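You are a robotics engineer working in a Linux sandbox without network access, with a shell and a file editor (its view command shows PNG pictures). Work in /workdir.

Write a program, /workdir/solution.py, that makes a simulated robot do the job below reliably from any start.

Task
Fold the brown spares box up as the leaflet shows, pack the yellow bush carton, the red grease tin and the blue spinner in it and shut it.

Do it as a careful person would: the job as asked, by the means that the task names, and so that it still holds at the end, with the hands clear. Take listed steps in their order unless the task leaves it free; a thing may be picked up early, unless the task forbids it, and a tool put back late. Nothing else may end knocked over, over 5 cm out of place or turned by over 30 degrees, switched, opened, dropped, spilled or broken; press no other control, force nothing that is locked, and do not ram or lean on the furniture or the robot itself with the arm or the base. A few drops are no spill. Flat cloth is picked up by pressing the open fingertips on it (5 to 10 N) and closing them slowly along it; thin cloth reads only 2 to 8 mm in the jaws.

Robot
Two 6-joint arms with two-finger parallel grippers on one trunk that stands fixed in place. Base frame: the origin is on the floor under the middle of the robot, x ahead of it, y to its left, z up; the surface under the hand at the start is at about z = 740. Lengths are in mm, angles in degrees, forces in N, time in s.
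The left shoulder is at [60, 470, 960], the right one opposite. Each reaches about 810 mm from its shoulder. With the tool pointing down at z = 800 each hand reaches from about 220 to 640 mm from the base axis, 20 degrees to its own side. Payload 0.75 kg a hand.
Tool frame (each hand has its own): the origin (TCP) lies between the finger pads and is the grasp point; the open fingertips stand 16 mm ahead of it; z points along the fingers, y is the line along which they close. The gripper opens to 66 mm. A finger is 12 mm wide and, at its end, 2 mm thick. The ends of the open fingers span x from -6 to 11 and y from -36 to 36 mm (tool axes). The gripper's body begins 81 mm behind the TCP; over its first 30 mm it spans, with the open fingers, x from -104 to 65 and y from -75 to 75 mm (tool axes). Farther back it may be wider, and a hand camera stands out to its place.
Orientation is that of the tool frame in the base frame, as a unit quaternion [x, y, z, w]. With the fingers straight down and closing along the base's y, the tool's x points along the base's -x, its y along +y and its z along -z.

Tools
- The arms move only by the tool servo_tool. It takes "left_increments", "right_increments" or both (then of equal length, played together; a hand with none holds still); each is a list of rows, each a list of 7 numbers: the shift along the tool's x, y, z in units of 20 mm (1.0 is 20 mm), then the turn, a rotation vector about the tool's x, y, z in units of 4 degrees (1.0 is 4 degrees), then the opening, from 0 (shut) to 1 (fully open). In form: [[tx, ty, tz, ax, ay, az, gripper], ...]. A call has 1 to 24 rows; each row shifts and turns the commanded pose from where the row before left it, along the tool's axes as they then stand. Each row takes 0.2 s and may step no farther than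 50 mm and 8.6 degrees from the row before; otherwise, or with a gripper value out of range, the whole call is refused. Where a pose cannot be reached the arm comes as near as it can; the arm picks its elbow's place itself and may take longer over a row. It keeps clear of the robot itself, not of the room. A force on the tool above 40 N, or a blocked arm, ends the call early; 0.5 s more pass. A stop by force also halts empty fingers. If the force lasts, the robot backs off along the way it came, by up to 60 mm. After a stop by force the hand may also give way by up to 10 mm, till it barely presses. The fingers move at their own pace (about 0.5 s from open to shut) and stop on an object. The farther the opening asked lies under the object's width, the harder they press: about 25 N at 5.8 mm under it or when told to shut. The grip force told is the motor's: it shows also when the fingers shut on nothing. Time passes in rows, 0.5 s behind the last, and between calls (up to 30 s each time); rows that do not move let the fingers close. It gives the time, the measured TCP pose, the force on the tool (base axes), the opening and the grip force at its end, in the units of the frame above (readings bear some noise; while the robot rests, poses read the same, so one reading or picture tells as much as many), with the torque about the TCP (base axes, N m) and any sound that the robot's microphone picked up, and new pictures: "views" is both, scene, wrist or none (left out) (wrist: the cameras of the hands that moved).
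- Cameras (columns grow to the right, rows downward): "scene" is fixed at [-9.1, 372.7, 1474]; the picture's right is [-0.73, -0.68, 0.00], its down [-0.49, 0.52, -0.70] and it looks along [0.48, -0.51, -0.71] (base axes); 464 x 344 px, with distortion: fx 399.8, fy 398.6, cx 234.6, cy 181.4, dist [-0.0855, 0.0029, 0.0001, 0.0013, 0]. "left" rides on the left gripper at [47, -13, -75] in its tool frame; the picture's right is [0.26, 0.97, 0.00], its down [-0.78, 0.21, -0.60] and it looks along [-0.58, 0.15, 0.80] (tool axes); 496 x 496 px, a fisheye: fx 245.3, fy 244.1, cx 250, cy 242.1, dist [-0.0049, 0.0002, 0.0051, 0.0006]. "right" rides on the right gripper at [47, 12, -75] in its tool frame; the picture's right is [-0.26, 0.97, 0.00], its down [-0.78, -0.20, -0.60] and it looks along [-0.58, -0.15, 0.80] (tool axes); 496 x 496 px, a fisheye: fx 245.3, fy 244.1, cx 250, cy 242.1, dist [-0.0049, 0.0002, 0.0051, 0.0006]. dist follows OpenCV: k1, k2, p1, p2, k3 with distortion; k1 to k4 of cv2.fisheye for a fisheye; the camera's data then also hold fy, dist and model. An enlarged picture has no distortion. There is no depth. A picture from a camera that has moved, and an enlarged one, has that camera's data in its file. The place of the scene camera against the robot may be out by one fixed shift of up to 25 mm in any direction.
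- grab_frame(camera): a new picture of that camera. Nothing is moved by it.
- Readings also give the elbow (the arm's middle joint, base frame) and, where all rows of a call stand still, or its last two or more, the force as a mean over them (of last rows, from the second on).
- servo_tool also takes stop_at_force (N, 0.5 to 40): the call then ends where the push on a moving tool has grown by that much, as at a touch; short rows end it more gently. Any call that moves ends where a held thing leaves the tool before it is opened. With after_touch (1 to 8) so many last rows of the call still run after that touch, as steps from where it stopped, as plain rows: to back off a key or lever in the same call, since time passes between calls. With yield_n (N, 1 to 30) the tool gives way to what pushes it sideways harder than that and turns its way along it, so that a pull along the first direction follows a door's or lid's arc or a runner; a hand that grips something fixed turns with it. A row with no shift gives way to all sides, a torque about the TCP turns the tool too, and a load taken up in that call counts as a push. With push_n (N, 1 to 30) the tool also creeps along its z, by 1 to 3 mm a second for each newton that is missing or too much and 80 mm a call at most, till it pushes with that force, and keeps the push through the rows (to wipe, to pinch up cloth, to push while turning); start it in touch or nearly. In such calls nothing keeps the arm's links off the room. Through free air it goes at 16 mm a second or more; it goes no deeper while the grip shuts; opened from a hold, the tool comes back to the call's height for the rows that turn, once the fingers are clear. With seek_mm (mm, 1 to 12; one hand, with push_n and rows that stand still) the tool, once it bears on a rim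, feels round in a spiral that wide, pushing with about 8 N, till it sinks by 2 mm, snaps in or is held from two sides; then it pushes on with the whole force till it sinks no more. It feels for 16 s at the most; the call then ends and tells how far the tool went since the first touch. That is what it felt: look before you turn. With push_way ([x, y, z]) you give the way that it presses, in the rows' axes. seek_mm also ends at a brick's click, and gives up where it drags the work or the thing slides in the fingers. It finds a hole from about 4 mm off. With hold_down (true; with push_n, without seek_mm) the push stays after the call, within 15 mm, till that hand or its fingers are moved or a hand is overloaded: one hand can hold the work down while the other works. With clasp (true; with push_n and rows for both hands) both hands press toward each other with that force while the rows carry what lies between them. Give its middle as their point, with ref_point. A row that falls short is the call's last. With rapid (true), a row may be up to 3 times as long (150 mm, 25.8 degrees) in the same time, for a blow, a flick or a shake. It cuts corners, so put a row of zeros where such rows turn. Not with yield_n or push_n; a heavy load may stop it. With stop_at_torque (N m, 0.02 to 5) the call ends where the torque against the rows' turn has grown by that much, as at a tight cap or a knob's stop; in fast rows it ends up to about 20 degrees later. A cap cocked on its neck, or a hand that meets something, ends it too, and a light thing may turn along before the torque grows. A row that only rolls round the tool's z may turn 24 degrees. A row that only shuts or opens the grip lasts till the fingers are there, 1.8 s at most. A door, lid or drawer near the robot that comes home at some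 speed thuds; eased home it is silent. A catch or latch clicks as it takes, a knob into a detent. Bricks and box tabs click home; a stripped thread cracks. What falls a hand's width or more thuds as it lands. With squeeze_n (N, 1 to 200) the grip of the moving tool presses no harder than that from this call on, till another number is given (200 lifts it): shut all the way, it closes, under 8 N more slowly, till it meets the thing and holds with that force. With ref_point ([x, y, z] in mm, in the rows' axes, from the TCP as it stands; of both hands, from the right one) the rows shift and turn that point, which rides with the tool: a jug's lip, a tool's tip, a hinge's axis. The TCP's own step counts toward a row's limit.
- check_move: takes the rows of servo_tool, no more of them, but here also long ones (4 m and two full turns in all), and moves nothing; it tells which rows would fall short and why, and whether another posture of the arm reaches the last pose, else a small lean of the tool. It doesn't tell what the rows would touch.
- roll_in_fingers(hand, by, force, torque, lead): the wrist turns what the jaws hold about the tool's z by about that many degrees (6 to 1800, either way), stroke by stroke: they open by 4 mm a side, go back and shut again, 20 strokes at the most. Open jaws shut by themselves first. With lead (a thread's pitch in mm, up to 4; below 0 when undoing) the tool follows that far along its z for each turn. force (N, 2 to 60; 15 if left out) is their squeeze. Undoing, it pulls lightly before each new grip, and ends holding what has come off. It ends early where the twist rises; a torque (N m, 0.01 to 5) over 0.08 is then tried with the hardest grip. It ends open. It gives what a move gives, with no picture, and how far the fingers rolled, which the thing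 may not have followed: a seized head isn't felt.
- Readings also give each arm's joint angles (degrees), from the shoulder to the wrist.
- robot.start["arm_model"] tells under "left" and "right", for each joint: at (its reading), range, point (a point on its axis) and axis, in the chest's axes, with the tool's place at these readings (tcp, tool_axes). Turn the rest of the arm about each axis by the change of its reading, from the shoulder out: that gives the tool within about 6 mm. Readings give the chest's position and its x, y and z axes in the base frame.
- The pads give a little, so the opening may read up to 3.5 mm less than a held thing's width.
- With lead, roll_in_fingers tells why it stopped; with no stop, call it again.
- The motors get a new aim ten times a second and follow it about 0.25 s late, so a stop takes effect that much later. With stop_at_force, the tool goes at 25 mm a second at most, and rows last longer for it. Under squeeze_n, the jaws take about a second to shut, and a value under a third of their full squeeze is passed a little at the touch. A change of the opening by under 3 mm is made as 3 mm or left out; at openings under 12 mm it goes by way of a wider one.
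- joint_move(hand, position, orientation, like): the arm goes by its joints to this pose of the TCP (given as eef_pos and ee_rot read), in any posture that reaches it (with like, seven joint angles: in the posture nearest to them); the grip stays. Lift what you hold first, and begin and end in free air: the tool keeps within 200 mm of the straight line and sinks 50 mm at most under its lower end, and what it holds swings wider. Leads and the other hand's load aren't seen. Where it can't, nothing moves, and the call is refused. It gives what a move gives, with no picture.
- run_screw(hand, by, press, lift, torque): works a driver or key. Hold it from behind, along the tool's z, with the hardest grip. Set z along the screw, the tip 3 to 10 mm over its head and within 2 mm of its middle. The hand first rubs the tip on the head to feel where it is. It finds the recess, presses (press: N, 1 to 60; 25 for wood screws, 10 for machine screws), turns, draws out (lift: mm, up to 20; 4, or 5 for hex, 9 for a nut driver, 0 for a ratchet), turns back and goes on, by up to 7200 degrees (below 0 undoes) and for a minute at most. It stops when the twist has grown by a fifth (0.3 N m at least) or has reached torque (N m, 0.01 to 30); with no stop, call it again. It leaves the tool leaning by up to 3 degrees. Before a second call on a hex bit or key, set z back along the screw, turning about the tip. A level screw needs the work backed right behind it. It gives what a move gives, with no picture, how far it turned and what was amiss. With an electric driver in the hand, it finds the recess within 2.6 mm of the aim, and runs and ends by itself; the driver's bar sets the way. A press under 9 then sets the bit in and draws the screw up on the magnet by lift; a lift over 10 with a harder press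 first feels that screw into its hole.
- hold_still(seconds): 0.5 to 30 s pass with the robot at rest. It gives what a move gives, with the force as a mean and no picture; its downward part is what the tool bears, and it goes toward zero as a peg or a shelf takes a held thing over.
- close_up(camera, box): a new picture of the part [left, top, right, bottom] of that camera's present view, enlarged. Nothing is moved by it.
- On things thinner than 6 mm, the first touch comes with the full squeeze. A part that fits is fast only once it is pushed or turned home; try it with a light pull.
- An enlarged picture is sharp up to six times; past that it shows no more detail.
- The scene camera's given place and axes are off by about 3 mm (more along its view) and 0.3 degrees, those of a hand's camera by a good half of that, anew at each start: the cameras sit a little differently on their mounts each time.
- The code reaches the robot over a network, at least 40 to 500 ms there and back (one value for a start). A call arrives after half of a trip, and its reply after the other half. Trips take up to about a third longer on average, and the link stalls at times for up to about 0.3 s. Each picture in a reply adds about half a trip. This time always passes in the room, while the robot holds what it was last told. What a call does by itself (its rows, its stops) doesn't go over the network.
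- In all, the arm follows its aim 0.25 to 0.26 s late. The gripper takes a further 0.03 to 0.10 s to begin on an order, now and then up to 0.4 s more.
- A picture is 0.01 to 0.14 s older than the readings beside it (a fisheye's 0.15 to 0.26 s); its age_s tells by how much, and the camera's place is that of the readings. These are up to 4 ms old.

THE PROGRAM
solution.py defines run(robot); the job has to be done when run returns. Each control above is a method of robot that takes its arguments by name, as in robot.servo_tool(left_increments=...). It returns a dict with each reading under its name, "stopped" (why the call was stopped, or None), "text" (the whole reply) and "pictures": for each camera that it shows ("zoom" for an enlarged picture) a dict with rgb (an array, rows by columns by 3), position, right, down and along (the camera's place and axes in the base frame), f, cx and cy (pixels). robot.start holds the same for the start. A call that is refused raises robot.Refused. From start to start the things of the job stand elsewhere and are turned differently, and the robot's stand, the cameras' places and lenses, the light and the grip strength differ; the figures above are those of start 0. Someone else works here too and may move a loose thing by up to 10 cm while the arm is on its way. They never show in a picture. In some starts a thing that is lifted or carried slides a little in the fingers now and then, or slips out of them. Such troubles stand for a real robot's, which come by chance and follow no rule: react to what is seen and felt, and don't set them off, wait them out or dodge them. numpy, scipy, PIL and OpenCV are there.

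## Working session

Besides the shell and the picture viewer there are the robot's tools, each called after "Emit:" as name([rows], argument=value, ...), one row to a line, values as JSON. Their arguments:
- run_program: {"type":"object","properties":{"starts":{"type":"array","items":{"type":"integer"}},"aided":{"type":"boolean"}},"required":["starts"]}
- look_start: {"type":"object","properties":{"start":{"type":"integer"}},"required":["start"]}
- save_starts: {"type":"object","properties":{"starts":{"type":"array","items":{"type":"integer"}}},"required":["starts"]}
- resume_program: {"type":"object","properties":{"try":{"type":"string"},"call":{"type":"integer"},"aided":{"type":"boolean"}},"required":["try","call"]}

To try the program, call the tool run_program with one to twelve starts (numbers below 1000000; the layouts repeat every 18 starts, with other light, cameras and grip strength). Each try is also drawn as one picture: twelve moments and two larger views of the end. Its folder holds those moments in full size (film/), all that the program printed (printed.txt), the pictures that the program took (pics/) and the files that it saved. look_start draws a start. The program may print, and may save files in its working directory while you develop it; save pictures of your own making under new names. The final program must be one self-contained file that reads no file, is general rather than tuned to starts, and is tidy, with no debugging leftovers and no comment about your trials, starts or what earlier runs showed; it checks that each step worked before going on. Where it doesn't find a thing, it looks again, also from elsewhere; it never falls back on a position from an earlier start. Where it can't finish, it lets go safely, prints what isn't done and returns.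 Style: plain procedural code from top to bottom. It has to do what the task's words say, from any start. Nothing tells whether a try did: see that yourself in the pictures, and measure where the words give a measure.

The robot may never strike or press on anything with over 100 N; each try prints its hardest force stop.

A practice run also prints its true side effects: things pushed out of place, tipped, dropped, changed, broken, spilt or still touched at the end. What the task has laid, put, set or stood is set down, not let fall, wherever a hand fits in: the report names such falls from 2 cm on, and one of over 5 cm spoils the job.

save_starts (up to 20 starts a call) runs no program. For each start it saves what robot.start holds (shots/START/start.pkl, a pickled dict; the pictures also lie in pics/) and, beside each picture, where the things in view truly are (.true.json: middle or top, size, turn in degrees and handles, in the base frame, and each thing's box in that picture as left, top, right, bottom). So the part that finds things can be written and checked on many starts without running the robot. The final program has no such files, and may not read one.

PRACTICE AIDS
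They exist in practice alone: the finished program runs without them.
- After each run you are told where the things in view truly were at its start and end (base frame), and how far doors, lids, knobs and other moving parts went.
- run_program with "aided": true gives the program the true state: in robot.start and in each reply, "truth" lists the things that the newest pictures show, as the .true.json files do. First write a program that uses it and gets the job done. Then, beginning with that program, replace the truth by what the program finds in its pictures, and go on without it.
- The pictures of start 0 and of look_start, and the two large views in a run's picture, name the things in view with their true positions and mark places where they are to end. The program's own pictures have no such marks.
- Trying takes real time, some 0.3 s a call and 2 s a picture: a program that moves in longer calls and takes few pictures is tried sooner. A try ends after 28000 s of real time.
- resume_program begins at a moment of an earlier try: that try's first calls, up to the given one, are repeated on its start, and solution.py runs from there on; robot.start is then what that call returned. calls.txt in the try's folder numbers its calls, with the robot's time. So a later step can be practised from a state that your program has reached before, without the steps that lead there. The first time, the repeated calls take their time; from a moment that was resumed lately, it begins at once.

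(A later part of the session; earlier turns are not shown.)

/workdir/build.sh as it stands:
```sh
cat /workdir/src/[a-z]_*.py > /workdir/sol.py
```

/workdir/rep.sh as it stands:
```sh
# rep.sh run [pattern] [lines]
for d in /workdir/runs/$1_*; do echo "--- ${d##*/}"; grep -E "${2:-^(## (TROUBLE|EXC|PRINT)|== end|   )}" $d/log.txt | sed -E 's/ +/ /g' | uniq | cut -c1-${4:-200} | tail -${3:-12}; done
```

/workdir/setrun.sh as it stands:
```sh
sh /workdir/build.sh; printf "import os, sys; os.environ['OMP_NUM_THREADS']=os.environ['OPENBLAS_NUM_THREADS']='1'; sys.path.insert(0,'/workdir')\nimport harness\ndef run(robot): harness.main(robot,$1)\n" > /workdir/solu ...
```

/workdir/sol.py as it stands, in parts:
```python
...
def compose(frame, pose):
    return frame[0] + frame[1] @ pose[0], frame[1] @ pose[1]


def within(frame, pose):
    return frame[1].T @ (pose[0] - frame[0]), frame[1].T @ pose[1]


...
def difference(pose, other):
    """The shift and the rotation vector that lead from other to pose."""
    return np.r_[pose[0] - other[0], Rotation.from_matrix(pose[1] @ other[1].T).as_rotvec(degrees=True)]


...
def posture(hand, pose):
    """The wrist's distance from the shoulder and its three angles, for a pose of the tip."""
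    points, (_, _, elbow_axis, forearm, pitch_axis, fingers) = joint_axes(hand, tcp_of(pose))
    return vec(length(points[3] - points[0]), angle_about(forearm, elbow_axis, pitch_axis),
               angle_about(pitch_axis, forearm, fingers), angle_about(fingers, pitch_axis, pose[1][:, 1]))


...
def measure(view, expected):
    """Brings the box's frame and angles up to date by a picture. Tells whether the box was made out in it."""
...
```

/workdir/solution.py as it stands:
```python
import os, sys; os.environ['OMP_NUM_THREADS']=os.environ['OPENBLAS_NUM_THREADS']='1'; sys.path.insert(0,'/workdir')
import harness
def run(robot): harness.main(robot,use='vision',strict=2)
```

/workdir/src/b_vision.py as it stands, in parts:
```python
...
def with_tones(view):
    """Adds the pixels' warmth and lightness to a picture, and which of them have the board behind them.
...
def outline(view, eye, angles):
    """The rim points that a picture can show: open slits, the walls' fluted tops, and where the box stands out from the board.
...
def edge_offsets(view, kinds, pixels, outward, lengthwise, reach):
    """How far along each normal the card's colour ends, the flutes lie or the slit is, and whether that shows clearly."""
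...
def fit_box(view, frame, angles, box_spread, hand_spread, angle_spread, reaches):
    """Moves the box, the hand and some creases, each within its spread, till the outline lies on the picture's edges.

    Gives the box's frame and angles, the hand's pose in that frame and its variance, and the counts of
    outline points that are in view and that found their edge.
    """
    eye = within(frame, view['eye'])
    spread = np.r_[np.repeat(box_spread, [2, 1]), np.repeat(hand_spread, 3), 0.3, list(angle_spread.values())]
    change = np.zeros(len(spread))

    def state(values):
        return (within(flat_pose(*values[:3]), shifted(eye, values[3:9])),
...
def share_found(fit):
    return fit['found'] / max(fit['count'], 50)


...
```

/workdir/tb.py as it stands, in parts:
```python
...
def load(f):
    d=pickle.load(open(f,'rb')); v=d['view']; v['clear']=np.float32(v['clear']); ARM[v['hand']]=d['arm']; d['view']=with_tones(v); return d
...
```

```bash
cd /workdir && sh setrun.sh "use='vision',strict=2"
```

```text
(no output)
```

Emit:
run_program(starts=[12,2], aided=true)

```text
start 12: the program ran to its end; ended at 1566 s after 799 calls; force stops 0; side effects: none; picture: runs/092_start12/film.png
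truly, at the start (base frame, mm): brown spares box middle [365.0, -147.0, 749.0], turned 179.0 degrees; yellow bush carton middle [513.0, 110.0, 758.0], turned 100.0 degrees; brown spares box inside top [365.0, -149.0, 751.0], turned 179.0 degrees; red grease tin middle [408.0, 173.0, 758.0], turned -112.0 degrees; blue spinner middle [311.0, 127.0, 758.0], turned -105.0 degrees; brown spares box right side middle [257.0, -146.0, 749.0], turned to -0.0 degrees (shut 90.0, open 0.0); brown spares box front wall middle [366.0, -35.0, 749.0], turned to -0.0 degrees (shut 90.0, open 0.0); black work board middle [364.0, -194.0, 744.0], turned -91.0 degrees; brown spares box right front ear middle [259.0, -33.0, 749.0], turned to -0.0 degrees (shut 90.0, open 0.0); brown spares box wall top middle [366.0, -6.0, 749.0], turned to -0.0 degrees (shut 90.0, open 0.0); brown spares box inner wall middle [366.0, 23.0, 749.0], turned to 0.0 degrees (shut 90.0, open 0.0); brown spares box back wall middle [364.0, -259.0, 749.0], turned to -0.0 degrees (shut 90.0, open 0.0); brown spares box left side middle [472.0, -148.0, 749.0], turned to -0.0 degrees (shut 90.0, open 0.0); brown spares box right back ear middle [257.0, -258.0, 749.0], turned to 0.0 degrees (shut 90.0, open 0.0); brown spares box left front ear middle [473.0, -35.0, 749.0], turned to -0.0 degrees (shut 90.0, open 0.0); brown spares box left back ear middle [471.0, -260.0, 749.0], turned to 0.0 degrees (shut 90.0, open 0.0)
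truly, at the end (base frame, mm): brown spares box middle [384.0, -5.0, 749.0], turned 180.0 degrees; yellow bush carton middle [354.0, 19.0, 761.0], turned -91.0 degrees; brown spares box inside top [384.0, -7.0, 751.0], turned 180.0 degrees; red grease tin middle [357.0, -43.0, 761.0], turned -111.0 degrees; blue spinner middle [411.0, -8.0, 761.0], turned -104.0 degrees; red plug middle [443.0, 333.0, 746.0], turned 90.0 degrees; purple plug middle [443.0, 291.0, 746.0], turned 90.0 degrees; white plug middle [443.0, 375.0, 746.0], turned 90.0 degrees; brown spares box wall top middle [384.0, 78.0, 801.0], turned to 85.9 degrees (shut 90.0, open 0.0); brown spares box right front ear middle [332.0, 79.0, 775.0], turned to 89.6 degrees (shut 90.0, open 0.0); brown spares box front wall middle [384.0, 82.0, 775.0], turned to 89.5 degrees (shut 90.0, open 0.0); brown spares box lid flap middle [384.0, 70.0, 783.0], turned to 88.1 degrees (shut 90.0, open 0.0); brown spares box inner wall middle [384.0, 75.0, 776.0], turned to 93.3 degrees (shut 90.0, open 0.0); red lead middle [562.0, 333.0, 743.0]; purple lead middle [562.0, 290.0, 743.0]; white lead middle [562.0, 375.0, 743.0]
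truly, parts that move: brown spares box right side turns from 90 (shut) to 0 (open) degrees: -0 at the start, -0 to 149.8 on the way, 89.5 at the end; brown spares box front wall turns from 90 (shut) to 0 (open) degrees: -0 at the start, -0 to 90.6 on the way, 89.5 at the end; brown spares box right front ear turns from 90 (shut) to 0 (open) degrees: -0 at the start, -41.2 to 148.8 on the way, 89.6 at the end; brown spares box wall top turns from 90 (shut) to 0 (open) degrees: -0 at the start, -0 to 97.6 on the way, 85.9 at the end; brown spares box inner wall turns from 90 (shut) to 0 (open) degrees: 0 at the start, 0 to 107.9 on the way, 93.3 at the end; brown spares box back wall turns from 90 (shut) to 0 (open) degrees: -0 at the start, -1.9 to 88.4 on the way, 87.4 at the end; brown spares box left side turns from 90 (shut) to 0 (open) degrees: -0 at the start, -0 to 140.7 on the way, 90.5 at the end; brown spares box right back ear turns from 90 (shut) to 0 (open) degrees: 0 at the start, -41.2 to 148.2 on the way, 89.4 at the end
The box is folded, packed and shut.

start 2: the program ran to its end; ended at 1723 s after 897 calls; force stops 0; side effects: none; picture: runs/092_start2/film.png
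truly, at the start (base frame, mm): brown spares box middle [493.0, -263.0, 749.0], turned -180.0 degrees; yellow bush carton middle [503.0, -4.0, 758.0], turned 1.0 degrees; brown spares box inside top [493.0, -265.0, 751.0], turned -180.0 degrees; red grease tin middle [467.0, 133.0, 758.0], turned 124.0 degrees; blue spinner middle [300.0, 7.0, 758.0], turned 158.0 degrees; brown spares box right front ear middle [385.0, -152.0, 749.0], turned to -0.0 degrees (shut 90.0, open 0.0); brown spares box right side middle [386.0, -264.0, 749.0], turned to -0.0 degrees (shut 90.0, open 0.0); black work board middle [449.0, -239.0, 744.0], turned -88.0 degrees; brown spares box front wall middle [492.0, -151.0, 749.0], turned to -0.0 degrees (shut 90.0, open 0.0); brown spares box wall top middle [492.0, -122.0, 749.0], turned to -0.0 degrees (shut 90.0, open 0.0); brown spares box inner wall middle [492.0, -94.0, 749.0], turned to -0.0 degrees (shut 90.0, open 0.0); brown spares box right back ear middle [387.0, -376.0, 749.0], turned to 0.0 degrees (shut 90.0, open 0.0); brown spares box back wall middle [494.0, -376.0, 749.0], turned to -0.0 degrees (shut 90.0, open 0.0); brown spares box left front ear middle [599.0, -150.0, 749.0], turned to -0.0 degrees (shut 90.0, open 0.0); brown spares box left side middle [600.0, -263.0, 749.0], turned to -0.0 degrees (shut 90.0, open 0.0); purple plug middle [543.0, 241.0, 746.0], turned 90.0 degrees
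truly, at the end (base frame, mm): brown spares box middle [372.0, -8.0, 749.0], turned 179.0 degrees; yellow bush carton middle [343.0, 16.0, 761.0], turned 89.0 degrees; brown spares box inside top [372.0, -10.0, 751.0], turned 179.0 degrees; red grease tin middle [345.0, -46.0, 761.0], turned 123.0 degrees; blue spinner middle [400.0, -12.0, 761.0], turned 158.0 degrees; brown spares box wall top middle [373.0, 75.0, 801.0], turned to 80.1 degrees (shut 90.0, open 0.0); white plug middle [543.0, 325.0, 746.0], turned 90.0 degrees; brown spares box right front ear middle [321.0, 76.0, 776.0], turned to 89.6 degrees (shut 90.0, open 0.0); red plug middle [543.0, 283.0, 746.0], turned 90.0 degrees; brown spares box front wall middle [374.0, 78.0, 775.0], turned to 89.5 degrees (shut 90.0, open 0.0); brown spares box lid flap middle [373.0, 67.0, 787.0], turned to 89.1 degrees (shut 90.0, open 0.0); brown spares box inner wall middle [373.0, 71.0, 776.0], turned to 99.0 degrees (shut 90.0, open 0.0); purple plug middle [543.0, 241.0, 746.0], turned 90.0 degrees; black work board middle [447.0, -238.0, 744.0], turned -88.0 degrees; brown spares box back wall middle [371.0, -96.0, 775.0], turned to 87.4 degrees (shut 90.0, open 0.0); brown spares box lid middle [372.0, -16.0, 804.0], turned to 90.1 degrees (shut 90.0, open 0.0)
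truly, parts that move: brown spares box right front ear turns from 90 (shut) to 0 (open) degrees: -0 at the start, -27.9 to 147.8 on the way, 89.6 at the end; brown spares box right side turns from 90 (shut) to 0 (open) degrees: -0 at the start, -0 to 146.2 on the way, 89 at the end; brown spares box front wall turns from 90 (shut) to 0 (open) degrees: -0 at the start, -0 to 91.8 on the way, 89.5 at the end; brown spares box wall top turns from 90 (shut) to 0 (open) degrees: -0 at the start, -0 to 97.6 on the way, 80.1 at the end; brown spares box inner wall turns from 90 (shut) to 0 (open) degrees: -0 at the start, -0 to 108.5 on the way, 99 at the end; brown spares box right back ear turns from 90 (shut) to 0 (open) degrees: 0 at the start, -27.9 to 148.8 on the way, 89.6 at the end; brown spares box back wall turns from 90 (shut) to 0 (open) degrees: -0 at the start, -1.7 to 88.3 on the way, 87.4 at the end; brown spares box left front ear turns from 90 (shut) to 0 (open) degrees: -0 at the start, -11.4 to 146.4 on the way, 89.6 at the end
The box is folded, packed and shut.
```

View /workdir/runs/092_start2/film.png

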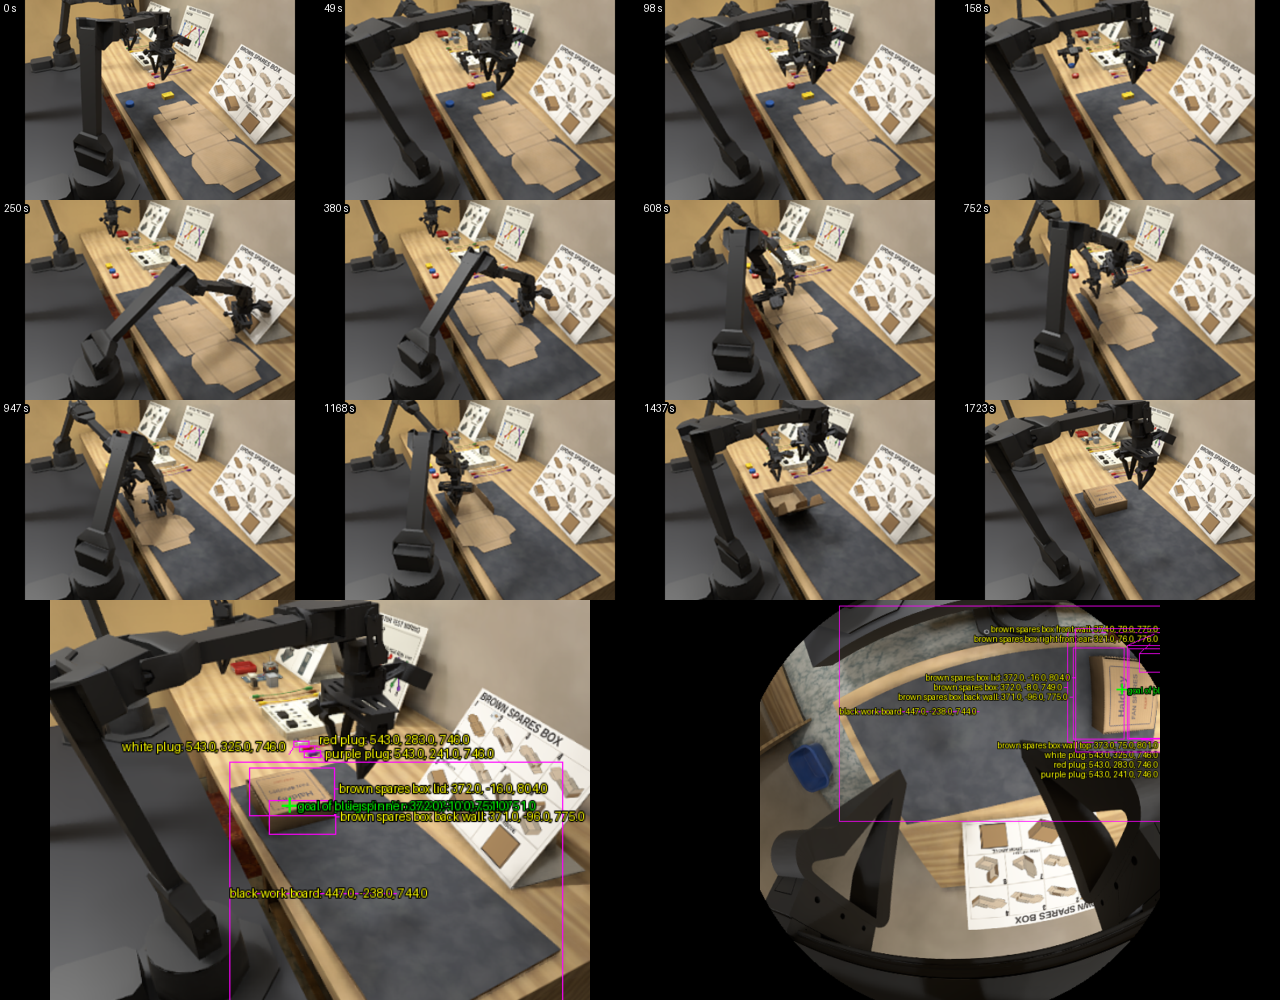

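```bash
cd /workdir && sh rep.sh 092 '^(## (TROUBLE|EXC|PRINT|look|cal)|== |   )' 90 150
```

```text
--- 092_start12
== step 0 finding the blank call 0 t 0.0 cpu 0
 >> anchor left [-0.3 -0.7 -2.6 0.2 0.2 0. ]
 >> anchor right [-0.2 -0.1 -1.9 -0.1 -0. 0. ]
## cal 10 0.4 [0.4 0.4 0.5] off [6.2 6.9 1.4]
## cal 10 0.4 [0.4 0.5 0.5] off [6.4 7.1 1.4]
== step 1 clearing the board call 48 t 91.2 cpu 6
== step 2 bringing the blank within reach call 134 t 235.8 cpu 10
## look 137 r True 99 [ 371.5 -140. ] 0.7 err [ 0.5 -0.2 -0.1] 
## look 165 r True 19 97 [369.6 -3.9] 0.1 err [ 0.9 -1. -0.1] 
## look 183 r True 99 [387.9 -1.4] 1.2 err [ 0.5 -0.1 -0.2] 
## cal 25 0.4 [0.7 0.7 0.7] off [2.8 7.2 1.2]
## cal 25 0.5 [0.7 0.7 0.7] off [2.9 7.2 1.2]
## cal 25 0.5 [0.7 0.7 0.7] off [2.8 7.3 1.2]
== step 3 folding the sides call 250 t 445.7 cpu 16
## look 253 r True 99 [388. -1.3] 1.2 err [0.8 0.3 0.1] 
## look 261 r True 99 [387.7 -0.8] 1.3 err [0.7 0.7 0.1] 
## look 279 r True 98 [386.9 -0.1] 1.5 err [0.5 0.5 0.2] 
## look 300 r True 98 [386.8 0.6] 1.6 err [0.6 0.3 0.2] sN=19(22)
 !! right fold_side>sweep_side>settle plat=194
## look 314 r True 97 [386.6 0.3] 1.6 err [0.2 0. 0.1] sN=61
## look 326 r True 97 [386.9 0.7] 1.8 err [0.3 0.1 0. ] sN=89 eNF=-20 eNB=-20
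## look 331 r True 97 [387. 0.5] 1.7 err [ 0.6 -0.2 0.1] 
## look 339 r True 99 [387.2 0.3] 1.7 err [ 0.8 -0.3 0.1] 
 !! right fold_side>crack_side pitch=9
## look 360 r True 97 [386.4 2. ] 1.4 err [0.8 0.8 0.1] 
## look 374 r True 95 [384.3 1.2] 0.4 err [1.1 0.6 0.2] sF=56
## look 388 r True 94 94 [383.6 -0.2] 0.4 err [ 1. -0.8 0.3] sF=84 eFF=-1 eFB=0
== step 4 folding the front ears call 390 t 719.2 cpu 21
## look 393 l True 99 [382.5 1.3] 0.2 err [-0.1 0.7 0.1] 
## look 404 l True 98 [382.6 1.3] 0.2 err [0.1 0.6 0.1] 
## look 419 l True 98 [382.9 1. ] 0.2 err [-0.1 0.4 0.1] eNF=88
## look 433 l True 98 [383.2 0.8] 0.2 err [-0.2 0.2 0. ] eFF=88
== step 5 folding the front wall call 435 t 837.0 cpu 24
## look 438 l True 98 [382.9 0.6] 0.2 err [-0.5 -0. 0. ] 
## look 455 r True 93 94 [385.1 0.7] -0.1 err [-0.1 0.1 0.4] fw=6(3)
## look 469 l True 99 [385.4 0.5] -0.2 err [ 0. -0.1 0.3] fw=47 top=2 in=3
 >> 501 heard: click, click
## look 507 l True 98 [384.9 1.4] 0.2 err [ 0.5 -0.2 0.1] top=82(86) in=97(93)
== step 6 folding the back ears call 509 t 966.8 cpu 26
## look 512 r True 96 [385.1 1.1] 0.2 err [ 0.7 -0.5 0. ] top=82(86) in=97(93)
## look 521 r True 96 [385.2 1.3] 0.2 err [ 0.8 -0.3 0.1] top=82(86) in=97(93)
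 !! right fold_ear hands=15
 !! right fold_ear hands=14
## look 536 r True 76 77 [385.1 0.8] -0.0 err [ 0.7 0.8 -0.3] eNB=90(88) top=82(86) in=97(93)
## look 552 r True 78 77 [386.9 3.4] -0.4 err [ 0.5 2. -0.5] sF=88(92) eFB=88(86) top=82(86) in=97(93)
== step 7 folding the back wall call 554 t 1087.3 cpu 30
## look 557 r True 97 [386.4 0.3] 0.1 err [ 0. -0.9 0.1] eFB=88(86) top=82(86) in=97(93)
## look 572 l True 98 [387.4 1.2] 0.1 err [-0.7 -0.1 0. ] top=82(86) in=97(93) bk=4 lid=0(3)
## look 589 r True 98 [387. 1.5] -0.0 err [-0.3 -0.6 0.3] top=82(86) in=97(93) bk=39
== step 8 folding the wings and the tuck flap call 589 t 1160.5 cpu 31
## look 613 r True 99 [386.8 2.8] 0.1 err [ 0.1 -0.5 0.2] top=82(86) in=97(93) bk=37 wF=94
 !! right fold_wing>settle Lmin=231
 !! right fold_wing Lmin=229
 !! right fold_wing Lmin=227
## look 635 r True 99 [387.6 3.3] 0.9 err [ 0.3 -0.4 0.1] top=82(86) in=97(93) bk=38 wN=94
## look 655 r True 98 [387.5 3.3] 1.0 err [ 0.4 -0.4 0.2] top=82(86) in=97(93) bk=38 tk=79
== step 9 packing the three things call 655 t 1325.1 cpu 34
## look 661 l True 95 [386.9 3.7] 0.9 err [-0.2 -0. 0.1] top=82(86) in=97(93)
## look 689 l True 97 [387. 3.5] 0.9 err [-0.1 -0.1 0.1] top=82(86) in=97(93)
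## look 695 l True 99 [386.5 3.6] 0.9 err [-0.6 -0.1 0.1] top=82(86) in=97(93)
## look 724 l True 99 [386.7 3.8] 0.9 err [-0.4 0.1 0.1] top=82(86) in=97(93)
## look 730 l True 99 [386.5 3.9] 0.9 err [-0.6 0.2 0.1] top=82(86) in=97(93)
## look 760 l True 97 [386.8 3.7] 0.9 err [-0.4 -0. 0.1] top=82(86) in=97(93)
== step 10 shutting the lid call 763 t 1505.3 cpu 37
## look 766 l True 97 [386.8 3.8] 0.9 err [-0.4 0.1 0.1] top=82(86) in=97(93)
## look 776 r True 99 [386.7 3.3] 1.0 err [-0.4 -0.6 0.2] top=82(86) in=97(93) bk=38
## look 797 r True 99 [385.8 1.8] 0.8 err [-0.6 -0.1 0. ] top=82(86) bk=89(87) lid=87(91) tk=86(88)
## PRINT The box is folded, packed and shut.
== end 799 1566.2 cpu 39 sN=90 fw=90 eNF=90 top=86 in=93 bk=87 sF=90 eNB=89 eFF=90 eFB=90 lid=91 wN=92 wF=93 tk=88
--- 092_start2
== step 0 finding the blank call 0 t 0.0 cpu 0
 >> anchor left [ 0.2 0. -3.3 0.3 0.1 -0. ]
 >> anchor right [ 0. 0.1 -2.4 -0.1 0.2 -0. ]
## cal 10 0.4 [0.6 0.6 0.8] off [-3.1 -3.4 -0.1]
## cal 10 0.4 [0.6 0.6 0.8] off [-2.6 -3.2 -0.1]
== step 1 clearing the board call 46 t 84.6 cpu 6
== step 2 bringing the blank within reach call 129 t 229.7 cpu 9
## look 132 r True 99 [ 490.6 -266.2] 0.4 err [-0.1 0.4 -0.1] 
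## look 160 r True 22 99 [ 465.5 -262.3] -0.5 err [ 0.5 0.3 -0.1] 
## look 182 r True 98 [ 453.1 -257.8] -0.3 err [ 0.4 0.5 -0.3] 
## look 209 r True 17 96 [ 452.1 -119.6] 0.6 err [ 0.3 -0.4 0. ] 
## look 230 r True 11 97 [ 396.5 -107.9] -6.1 err [ 1. 1. -0.1] 
## look 254 r True 18 98 [404.6 -12.1] -2.3 err [ 1.1 0.9 -0.2] 
## look 269 r True 98 [387.9 -10.7] -0.4 err [ 2.5 1. -0.3] 
## cal 25 0.4 [0.6 0.9 0.9] off [-2.3 -0.9 -0.3]
## cal 25 0.4 [0.6 0.9 1. ] off [-2.2 -0.9 -0.2]
## cal 25 0.4 [0.6 0.9 1. ] off [-2.2 -1.1 -0.3]
== step 3 folding the sides call 336 t 582.8 cpu 19
## look 339 r True 98 [386. -9.8] -0.3 err [ 0.3 -0.2 0.1] 
## look 348 r True 98 [386. -9.6] -0.3 err [0.4 0.1 0.1] 
## look 362 r True 98 [385.4 -8.8] -0.1 err [0.8 0.1 0.1] 
## look 383 r True 94 42 [384.5 -8.8] 0.0 err [ 0.3 -0.3 0.1] 
 !! right fold_side>sweep_side>settle plat=189
 !! right fold_side>sweep_side>settle plat=191
## look 396 r True 93 53 [384.8 -8.4] 0.2 err [0.3 0. 0.1] sN=60
## look 411 r True 95 96 [385.2 -7.6] 0.4 err [ 0.1 -0.1 0.1] sN=87 eNF=-11(-13) eNB=-13
## look 416 r True 94 94 [385.1 -7.5] 0.4 err [ 0.1 -0. 0.2] 
## look 424 r True 98 [385.1 -7.5] 0.3 err [ 0. -0.2 0. ] 
 !! right fold_side>crack_side pitch=8
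 !! right fold_side>crack_side pitch=9
## look 445 r True 97 [382.6 -6.6] -0.7 err [0.6 0.8 0.1] 
## look 459 r True 93 93 [379.7 -7.2] -1.1 err [-0.7 0.2 0.3] sF=57
## look 474 r True 95 95 [379.7 -8.1] -1.2 err [-0.3 -0.8 0.3] sF=82 eFF=-3(-1) eFB=-0
## look 489 r True 92 95 [379.4 -7.8] -1.2 err [-0.2 -0.8 0.3] sF=83 eFF=-3(-1) eFB=-0
== step 4 folding the front ears call 491 t 891.5 cpu 28
## look 494 l True 98 [378.9 -7.1] -1.2 err [-0.7 -0. 0.3] 
## look 503 l True 98 [379.1 -7.7] -1.2 err [-0.6 -0.5 0.3] 
## look 518 l True 90 90 [376. -8.9] -1.3 err [-2. -0.3 0.7] sN=86(83) eNF=86
 !! left fold_ear Lmax=584
## look 532 l True 99 [375. -10.] -0.4 err [-1. -0.5 0.3] eFF=88
== step 5 folding the front wall call 534 t 1006.8 cpu 31
## look 537 l True 97 [375.5 -9.6] -0.4 err [-0.6 -0.2 0.3] 
## look 554 r True 92 93 [376. -9.4] -0.5 err [-0.4 -0.2 0.3] fw=4
## look 569 l True 99 [375.7 -11.7] -0.8 err [ 0. -0.8 0.1] fw=46 top=3 in=3
 >> 583 stopped in row 3 (left hand): the held thing left the tool; the commanded pose is now the measured one
 >> 593 heard: click, click
 >> anchor left [ 0.7 -0.9 3.7 -0.1 -0. -0. ]
## look 601 l True 98 [375.1 -12. ] -1.0 err [-0.1 -0.3 0.1] 
== step 6 folding the back ears call 603 t 1124.0 cpu 33
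 >> anchor right [-0.7 -0.9 -0.5 -0.4 0.3 -0.2]
## look 607 r True 96 [375.1 -11.9] -0.9 err [ 0.1 -0.1 0. ] 
## look 617 r True 96 [375.6 -13. ] -0.9 err [ 0.1 -0.6 0.2] 
 !! right fold_ear hands=15
## look 631 r True 97 [376. -12.9] -1.0 err [ 0.4 -0.3 0.3] eNB=86
## look 647 r True 97 [376. -13.2] -1.0 err [-0.2 -0.2 0.2] eFB=87
== step 7 folding the back wall call 649 t 1243.6 cpu 35
## look 652 r True 98 [375.8 -13.7] -1.0 err [-0.4 -0.7 0.2] 
## look 671 l True 97 [375.5 -12.6] -0.6 err [-0.5 -0.4 0.3] bk=5 lid=0(3)
## look 685 r True 98 [374. -11.4] -0.7 err [-0.6 -0.6 0.2] eNB=86(89) bk=39
== step 8 folding the wings and the tuck flap call 685 t 1317.4 cpu 36
## look 707 r True 99 [371.1 -10.4] -1.3 err [-1. -0.2 0.2] eNB=86(89) bk=38 wF=95
 !! right fold_wing>travel Lmin=223
 !! right fold_wing>settle Lmin=208
 !! right fold_wing Lmin=204
## look 729 r True 96 [370.6 -10.3] -0.8 err [-1.1 -0.3 0.1] eNB=86(89) bk=39 wN=95
## look 749 r True 100 [369.4 -9.3] -0.6 err [-1. -1.1 0.4] eNB=86(89) bk=42(40) tk=76
== step 9 packing the three things call 749 t 1477.6 cpu 39
## look 755 l True 97 [369.8 -9. ] -0.9 err [-0.7 -0.8 0.1] bk=42(38)
## look 783 l True 95 95 [370.1 -8.7] -0.8 err [-0.4 -0.5 0.2] bk=42(38)
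## look 789 l True 94 93 [370.2 -8.7] -0.9 err [-0.2 -0.5 0.1] bk=42(38)
## look 819 l True 94 94 [370.3 -8.8] -0.9 err [-0.2 -0.6 0.1] bk=42(38)
## look 825 l True 96 [370.3 -9. ] -0.9 err [-0.1 -0.8 0.1] bk=42(38)
## look 853 l True 90 93 [370.1 -8.5] -0.9 err [-0.3 -0.3 0.1] bk=42(38)
== step 10 shutting the lid call 862 t 1663.0 cpu 44
## look 865 l True 93 93 [370.1 -8.9] -0.9 err [-0.3 -0.7 0.1] bk=41(38)
## look 874 r True 98 [369.4 -8.9] -0.8 err [-1.1 -0.7 0.2] bk=37
## look 895 r True 99 [370.3 -9.9] -0.8 err [ 0.1 -0.5 0.3] eNB=86(90) bk=87 lid=90 tk=88
## PRINT The box is folded, packed and shut.
== end 897 1722.6 cpu 46 eNF=90 sN=89 fw=90 top=80 in=99 eNB=90 bk=87 eFF=90 sF=90 eFB=90 lid=90 wN=93 wF=93 tk=89
```

```bash
cd /workdir && cat tv5.py; cat tv4.py | head -40
```

```text
"""tv5.py RUNGLOB...: measure() run along the saved looks of a run, against truth"""
import sys,glob,pickle,time; from sol import *; import sol
from PIL import Image; import tb
np.set_printoptions(precision=1,suppress=True,linewidth=220)
S=dict(zip(list(PANELS)[1:],'sN sF eNF eFF eNB eFB fw top in bk lid wN wF tk'.split())); ims=[]; Q=[]
old=sol.best_fit
def bf(*a): r=old(*a); Q.append(share_found(r)); return r
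sol.best_fit=bf
for r in sorted(sum((glob.glob(f'runs/{a}') for a in sys.argv[1:]),[])):
    BOX['board']=tb.board_of(r)[0]; E=[]; print(r); first=True; t=time.time()
    for f in sorted(glob.glob(f'{r}/expect_*.pkl')):
        e=pickle.load(open(f,'rb')); d=pickle.load(open(f.replace('expect_','view_'),'rb')); v=d['view']; v['clear']=np.float32(v['clear']); ARM[v['hand']]=d['arm']; v=with_tones(v)
        if first or 'square' in d['where'] or not any(d['angles'].values()) and not e: BOX.update(frame=d['frame'],angles=dict(d['angles'])); first=False
        for n in ('near','far'):
            if e.get(n+' side',0)>80: e.update({n+' front ear':-7,n+' back ear':-7})
        if e.get('front wall',0)>80: e.update({'near side':89,'far side':89,'near front ear':90,'far front ear':90})
        Q.clear(); ok=measure(v,e); err=difference(BOX['frame'],d['own'])[[0,1,5]]; A=BOX['angles']; E.append(err)
        T={k.replace('right','near').replace('left','far').replace('lid wing','wing').replace('lid flap','tuck flap'):x['now'] for k,x in d['now'].items() if 'now' in x}
        bad={S[k]:f'{A[k]:.0f}({T[k]:.0f})' for k in S if k in T and abs(A[k]-T[k])>(3 if k in e else 4.5) and k not in('wall top','inner wall') and T[k]>0}
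        if not ok or bad or abs(err*[1,1,2.5]).max()>2 or max(Q)<.9:
            print('  ',v['id'],v['hand'][0],d['where'][:14],ok,np.array(Q)*100,err,*[f'{k}={x}' for k,x in bad.items()])
            im=v['rgb'].copy(); im[v['clear']==0]=im[v['clear']==0]*.6
            o=list(outline(v,within(BOX['frame'],v['eye']),A))
            for p,x,k in zip(o[3],*edge_offsets(v,*o[2:],2)) if len(o[0]) else []: im[int(p[1]+.5),int(p[0]+.5)]=(0,255,0) if k and abs(x)<1.5 else (255,0,0)
            cv2.putText(im,f"{r[5:]} {v['id']}",(35,14),0,.42,(255,255,255),1); ims.append(im[:330,30:470])
    if E: print('   mean',np.mean(E,0),'std',np.std(E,0),len(E),round(time.time()-t))
ims=ims[:12]; ims+=[np.zeros((330,440,3),np.uint8)]*(-len(ims)%4)
if ims: Image.fromarray(np.vstack([np.hstack(ims[i:i+4]) for i in range(0,len(ims),4)])).save('v.png')
"""tv4.py RUN_startS [ids]: the views of look() with the true outline"""
import sys,glob,pickle; from sol import *
from PIL import Image
ims=[]; r=sys.argv[1]
for f in sorted(glob.glob(f'runs/{r}/expect_*.pkl')):
    e=pickle.load(open(f,'rb')); d=pickle.load(open(f.replace('expect_','view_'),'rb')); v=d['view']; v['clear']=np.float32(v['clear']); v['board']=v['clear']*0+1
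    if (v['id'] not in map(int,sys.argv[2:])) if sys.argv[2:] else not e: continue
    A={**d['angles'],**d['true']}; im=v['rgb'].copy(); im[v['clear']==0]=im[v['clear']==0]*.6
    for p in list(outline(v,within(d['own'],v['eye']),A))[3]: im[int(p[1]+.5),int(p[0]+.5)]=(0,255,0)
    cv2.putText(im,f"{v['id']} "+' '.join(f'{k[:9]}={A[k]:.0f}' for k in e),(5,14),0,.42,(255,255,255),1); ims.append(im[:330,30:470])
ims+=[ims[0]*0]*(-len(ims)%4)
Image.fromarray(np.vstack([np.hstack(ims[i:i+4]) for i in range(0,len(ims),4)])).save('v.png')
```

```bash
cd /workdir && cat > tv6.py <<'E'
"""tv6.py RUN_startS ids: measure() again on these looks; true outline (left) and fit (right)"""
import sys,glob,pickle; from sol import *; import tb
from PIL import Image
np.set_printoptions(precision=1,suppress=True,linewidth=220)
r='runs/'+sys.argv[1]; ims=[]
st=pickle.load(open(sorted(glob.glob(r+'/state_[1-9].pkl'))[-1],'rb'))[0]; BOX['board']=st['BOX']['board']
for i in sys.argv[2:]:
    d=pickle.load(open(f'{r}/view_{int(i):04d}.pkl','rb')); e=pickle.load(open(f'{r}/expect_{int(i):04d}.pkl','rb')); v=d['view']; v['clear']=np.float32(v['clear']); ARM[v['hand']]=d['arm']; v=with_tones(v)
    BOX.update(frame=d['frame'],angles=dict(d['angles'])); ok=measure(v,e); print(i,ok,difference(BOX['frame'],d['own'])[[0,1,5]],{k:(round(BOX['angles'][k]),round(d['true'].get(k,-99))) for k in BOX['angles'] if k in d['true'] and abs(BOX['angles'][k]-d['true'][k])>2})
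    for F,A in ((d['own'],{**d['angles'],**d['true']}),(BOX['frame'],BOX['angles'])):
        im=v['rgb'].copy(); im[v['clear']==0]=im[v['clear']==0]*.6; o=list(outline(v,within(F,v['eye']),A))
        for p,x,k in zip(o[3],*edge_offsets(v,*o[2:],2)) if len(o[0]) else []: im[int(p[1]+.5),int(p[0]+.5)]=(0,255,0) if k and abs(x)<1.5 else (255,0,0)
        cv2.putText(im,f"{i}",(35,14),0,.42,(255,255,255),1); ims.append(im[:400,10:490])
ims+=[ims[0]*0]*(-len(ims)%2)
Image.fromarray(np.vstack([np.hstack(ims[i:i+2]) for i in range(0,len(ims),2)])).save('v.png')
E
OMP_NUM_THREADS=1 python3 tv6.py 092_start12 536 552
```

```text
536 True [ 0.7  0.8 -0.3] {'near back ear': (90, 88), 'wall top': (82, 86), 'inner wall': (97, 93)}
552 True [ 0.5  2.  -0.5] {'far side': (88, 92), 'near back ear': (90, 88), 'far back ear': (88, 86), 'wall top': (82, 86), 'inner wall': (97, 93)}
```

View /workdir/v.png

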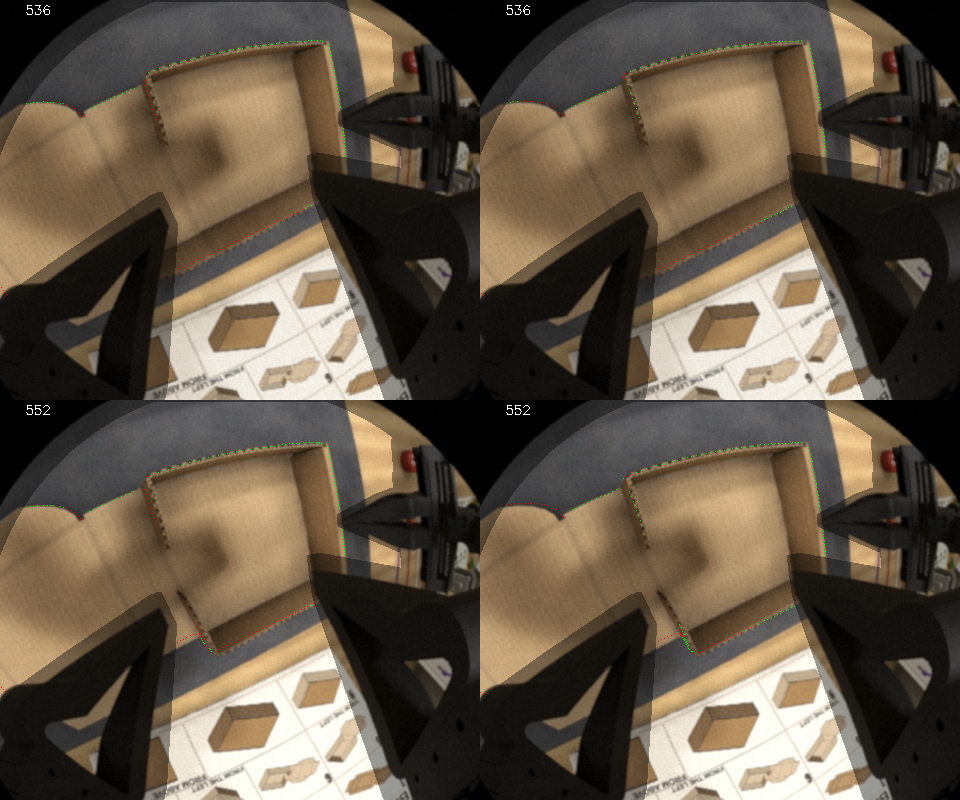

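```bash
cd /workdir && cat > tv7.py <<'E'
"""tv7.py RUN_startS: eye error at each look, with the true box"""
import sys,glob,pickle; from sol import *
np.set_printoptions(precision=1,suppress=True,linewidth=220)
r='runs/'+sys.argv[1]
st=pickle.load(open(sorted(glob.glob(r+'/state_[1-9].pkl'))[-1],'rb'))[0]; BOX['board']=st['BOX']['board']
for f in sorted(glob.glob(f'{r}/expect_*.pkl')):
    d=pickle.load(open(f.replace('expect_','view_'),'rb')); v=d['view']; v['clear']=np.float32(v['clear']); ARM[v['hand']]=d['arm']; v=with_tones(v)
    if d['own'] is None or v['id']<int(sys.argv[2]) or v['id']>int(sys.argv[3]): continue
    A={**d['angles'],**d['true']}
    fit=fit_box(v,d['own'],A,(.01,.01),(4,1.5),{},(8,6,4,3,2,2))
    print(v['id'],v['hand'][0],d['where'][:18].ljust(18),round(100*share_found(fit)),difference(fit['eye'],within(d['own'],v['eye'])),'sd',np.sqrt(np.diag(fit['variance'])),posture(v['hand'],compose(v['read'],(TIP,np.eye(3)))))
E
OMP_NUM_THREADS=1 python3 tv7.py 092_start12 440 600; OMP_NUM_THREADS=1 python3 tv7.py 092_start2 500 690; grep -E "^(5[23][0-9]) " runs/092_start12/log.txt | cut -c1-140 | tail -8
```

```text
455 r raise_front>look   94 [-0.1  3.6 -0.3 -1.3  0.2 -0.3] sd [1.4 1.2 0.7 0.3 0.5 0.1] [461.9  21.3  54.5  34.8]
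469 l look               99 [ 0.4 -0.1  0.7  0.1  0.  -0.3] sd [0.9 0.8 0.8 0.3 0.4 0.1] [465.3 -21.8  48.8 -32.5]
507 l look               98 [-0.2  0.8  0.1 -0.2 -0.  -0.1] sd [1.6 1.4 1.2 0.5 0.7 0.1] [466.7 -21.7  48.9 -32.7]
512 r look               96 [-0.6  0.   0.4  0.2 -0.  -0.1] sd [1.  1.3 0.5 0.3 0.4 0.2] [462.4  21.   54.2  35.2]
521 r look               96 [-0.6 -0.5  0.2  0.3  0.1 -0.1] sd [1.  1.2 0.5 0.3 0.4 0.2] [462.   21.4  54.3  34.7]
536 r fold_ear>look      95 [-0.3 -5.8 -5.9  2.2  0.1 -0.1] sd [1.1 0.8 0.6 0.2 0.4 0.2] [462.8  21.3  54.6  34.6]
552 r fold_ear>look      97 [ 0.1 -8.6 -8.5  3.1  0.3  0.1] sd [1.1 0.6 0.7 0.2 0.4 0.1] [464.2  21.   54.7  35.7]
557 r look               99 [-0.5  0.2  0.1  0.2 -0.1 -0.1] sd [1.  0.6 0.6 0.2 0.4 0.1] [463.5  21.3  54.2  35.3]
572 l look               99 [-0.6  0.7 -0.5 -0.3 -0.2  0. ] sd [0.9 0.7 0.8 0.2 0.4 0.1] [466.7 -21.6  48.6 -33.2]
589 r look               98 [-1.3  3.4  1.2 -0.5 -0.1 -0.2] sd [1.3 1.  1.4 0.3 0.3 0.1] [462.1  16.1  84.3  26.9]
503 l look               99 [ 0.6 -0.2  0.1  0.2  0.  -0.2] sd [1.4 1.3 0.9 0.4 0.5 0.1] [467.1 -21.2  50.3 -35.7]
518 l fold_ear>look      99 [ 0.2 -0.2  0.2  0.2 -0.2 -0.3] sd [1.6 0.9 1.  0.4 0.6 0.2] [466.2 -21.2  50.5 -35.3]
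532 l fold_ear>look      99 [ 0.6 -0.1  0.2  0.2 -0.1 -0.3] sd [1.5 1.1 1.1 0.5 0.6 0.1] [463.2 -21.   49.6 -36. ]
537 l look               98 [ 0.9  0.1 -0.   0.   0.  -0.3] sd [1.1 0.5 0.9 0.1 0.4 0.1] [462.6 -20.9  49.4 -36.8]
554 r raise_front>look   96 [ 0.4  3.8 -0.3 -1.2  0.2 -0.2] sd [1.6 1.4 0.8 0.3 0.6 0.2] [445.7  22.2  47.8  31.2]
569 l look               98 [-0.2  0.1 -0.   0.1 -0.2 -0.1] sd [1.6 1.  1.2 0.5 0.6 0.1] [463.6 -20.8  49.5 -37. ]
601 l look               97 [ 0.2  0.8 -0.  -0.1  0.  -0.1] sd [2.4 1.8 1.5 0.6 1.  0.2] [467.  -20.3  50.4 -37.2]
607 r look               96 [ 0.3 -0.1  0.3  0.1  0.1 -0. ] sd [1.  1.3 0.5 0.3 0.4 0.2] [442.2  22.4  46.8  31.2]
617 r look               97 [ 0.   0.1  0.4  0.1  0.2 -0.2] sd [1.  1.3 0.5 0.3 0.4 0.2] [443.5  22.7  47.2  31.1]
631 r fold_ear>look      96 [-1.   0.2  0.3  0.1 -0.1 -0.3] sd [1.1 0.8 0.5 0.2 0.4 0.2] [443.7  22.3  47.1  31.2]
647 r fold_ear>look      97 [-0.4  0.4  0.2  0.1 -0.  -0.2] sd [1.1 0.6 0.6 0.2 0.4 0.2] [442.7  22.4  47.3  30.5]
652 r look               98 [-0.2  0.8  0.3  0.1 -0.  -0.2] sd [1.1 0.6 0.6 0.2 0.4 0.2] [443.5  22.6  47.1  31.2]
671 l look               96 [ 0.6  0.4 -0.6  0.  -0.  -0.3] sd [1.1 0.7 0.9 0.2 0.5 0.1] [468.2 -21.   50.4 -36.7]
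685 r look               98 [-0.3  3.3  1.3 -0.5 -0.  -0.2] sd [1.3 1.  1.7 0.3 0.3 0.2] [442.6  17.5  78.1  22.1]
529 fold_ear r [-62. -47.  33.] e [1.6 6.  1.8] Fz 0 g 2.2 | box-1,-1,-0 t3 eNB=148
531 fold_ear r [-43. -84.  33.] e [3.1 0.6 1.4] Fz -6 g 2.2 | box-1,-1,-0 t2 eNB=88
532 fold_ear r [-44. -85.  32.] e [ 2.  -0.1  0.5] Fz -6 g 20.4 | box-1,-1,-0 t2 
533 fold_ear r [-46. -86.  91.] e [ 0.1 -1.   0.1] Fz -7 g 20.4 | box-1,-1,-0 t2 
534 fold_ear>look>travel r [-10. -76. 150.] e [ 0.2 -1.   0.4] Fz -2 g 65.9 | box-1,-1,-0 t2 
537 fold_ear>travel r [  84. -121.  102.] e [ 1.3 -1.   0.7] Fz 0 g 30.0 | box-0,-0,0 t3 
538 fold_ear>settle r [  83. -119.   64.] e [0.8 0.  2. ] Fz 4 g 30.0 | box-0,-0,0 t3 
539 fold_ear>settle r [  81. -119.   62.] e [-1.   1.   0.4] Fz 0 g 30.0 | box-0,-0,0 t3 
```

```bash
cd /workdir && grep -E "^(51[3-9]|52[0-9]) " runs/092_start12/log.txt | cut -c1-140; for s in 12 2; do echo; grep -E " t[0-9]" runs/092_start$s/log.txt | awk '{split($2,a,">"); k=a[1]; match($0,/ t[0-9]+/); t=substr($0,RSTART+2,RLENGTH-2)+0; if(t>m[k])m[k]=t; if(!(k in f))f[k]=$1; l[k]=$1} END{for(k in m) printf "%s:%d(%d-%d) ",k,m[k],f[k],l[k]}'; done; echo; grep -E "hold_by_front" runs/092_start*/log.txt | grep -E "press l" | cut -c1-160
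```

```text
513 press>touch_down>travel l [ 1. 83. 94.] e [0.7 0.  0.8] Fz 4 g 0.0 | box-1,1,-0 
514 press>touch_down l [ 0. 84. 79.] e [0.1 0.6 0.4] Fz 4 g 0.0 | box-1,1,-0 
515 press>touch_down>settle l [ 2. 83. 61.] e [ 2.4 -0.4  1.6] Fz 4 g 0.0 | box-1,1,-0 
516 press>touch_down>settle l [ 1. 83. 60.] e [0.9 0.2 0. ] Fz 3 g 0.0 | box-1,1,-0 
517 press>touch_down l [ 1. 85. 54.] e [0.6 1.8 0.2] Fz 10 g 0.0 | box-1,1,-0 
518 press>touch_down l [ 1. 85. 53.] e [ 0.1 -0.1 -0.3] Fz 23 g 0.0 | box-1,1,-0 
519 look>travel r [-12. -74. 150.] e [-1.8  0.6 -0.4] Fz 4 g 65.9 | box-1,1,-0 
522 fold_ear>travel r [ -94. -119.  101.] e [ 0.3 -1.4 -0.2] Fz 3 g 30.0 | box-1,0,-0 t1 
523 fold_ear>settle r [ -94. -117.   61.] e [ 0.4  0.4 -1.1] Fz 4 g 30.0 | box-0,0,-0 t1 
524 fold_ear>settle r [ -93. -116.   29.] e [ 1.2  1.  -2.1] Fz 4 g 30.0 | box-0,0,-0 t1 
525 fold_ear>settle r [ -94. -119.   29.] e [-0.  -2.3 -2.4] Fz -7 g 30.0 | box-0,0,-0 t1 
526 fold_ear r [ -97. -120.   29.] e [-2.5 -2.9 -2.4] Fz -1 g 2.2 | box-0,0,-0 t1 
527 fold_ear r [-45. -97.  31.] e [ 3.1 -0.9  0.2] Fz 0 g 2.2 | box-0,0,-0 t2 bk=-2 eNB=68
529 fold_ear r [-62. -47.  33.] e [1.6 6.  1.8] Fz 0 g 2.2 | box-1,-1,-0 t3 eNB=148

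slip_finger_under:4(565-567) shut_lid:1(781-781) raise_front:4(448-458) fold_ear:4(522-550) 
slip_finger_under:4(664-666) raise_front:5(547-558) fold_tuck:3(737-747) fold_ear:1(523-523) hold_by_front:3(736-736) 
```

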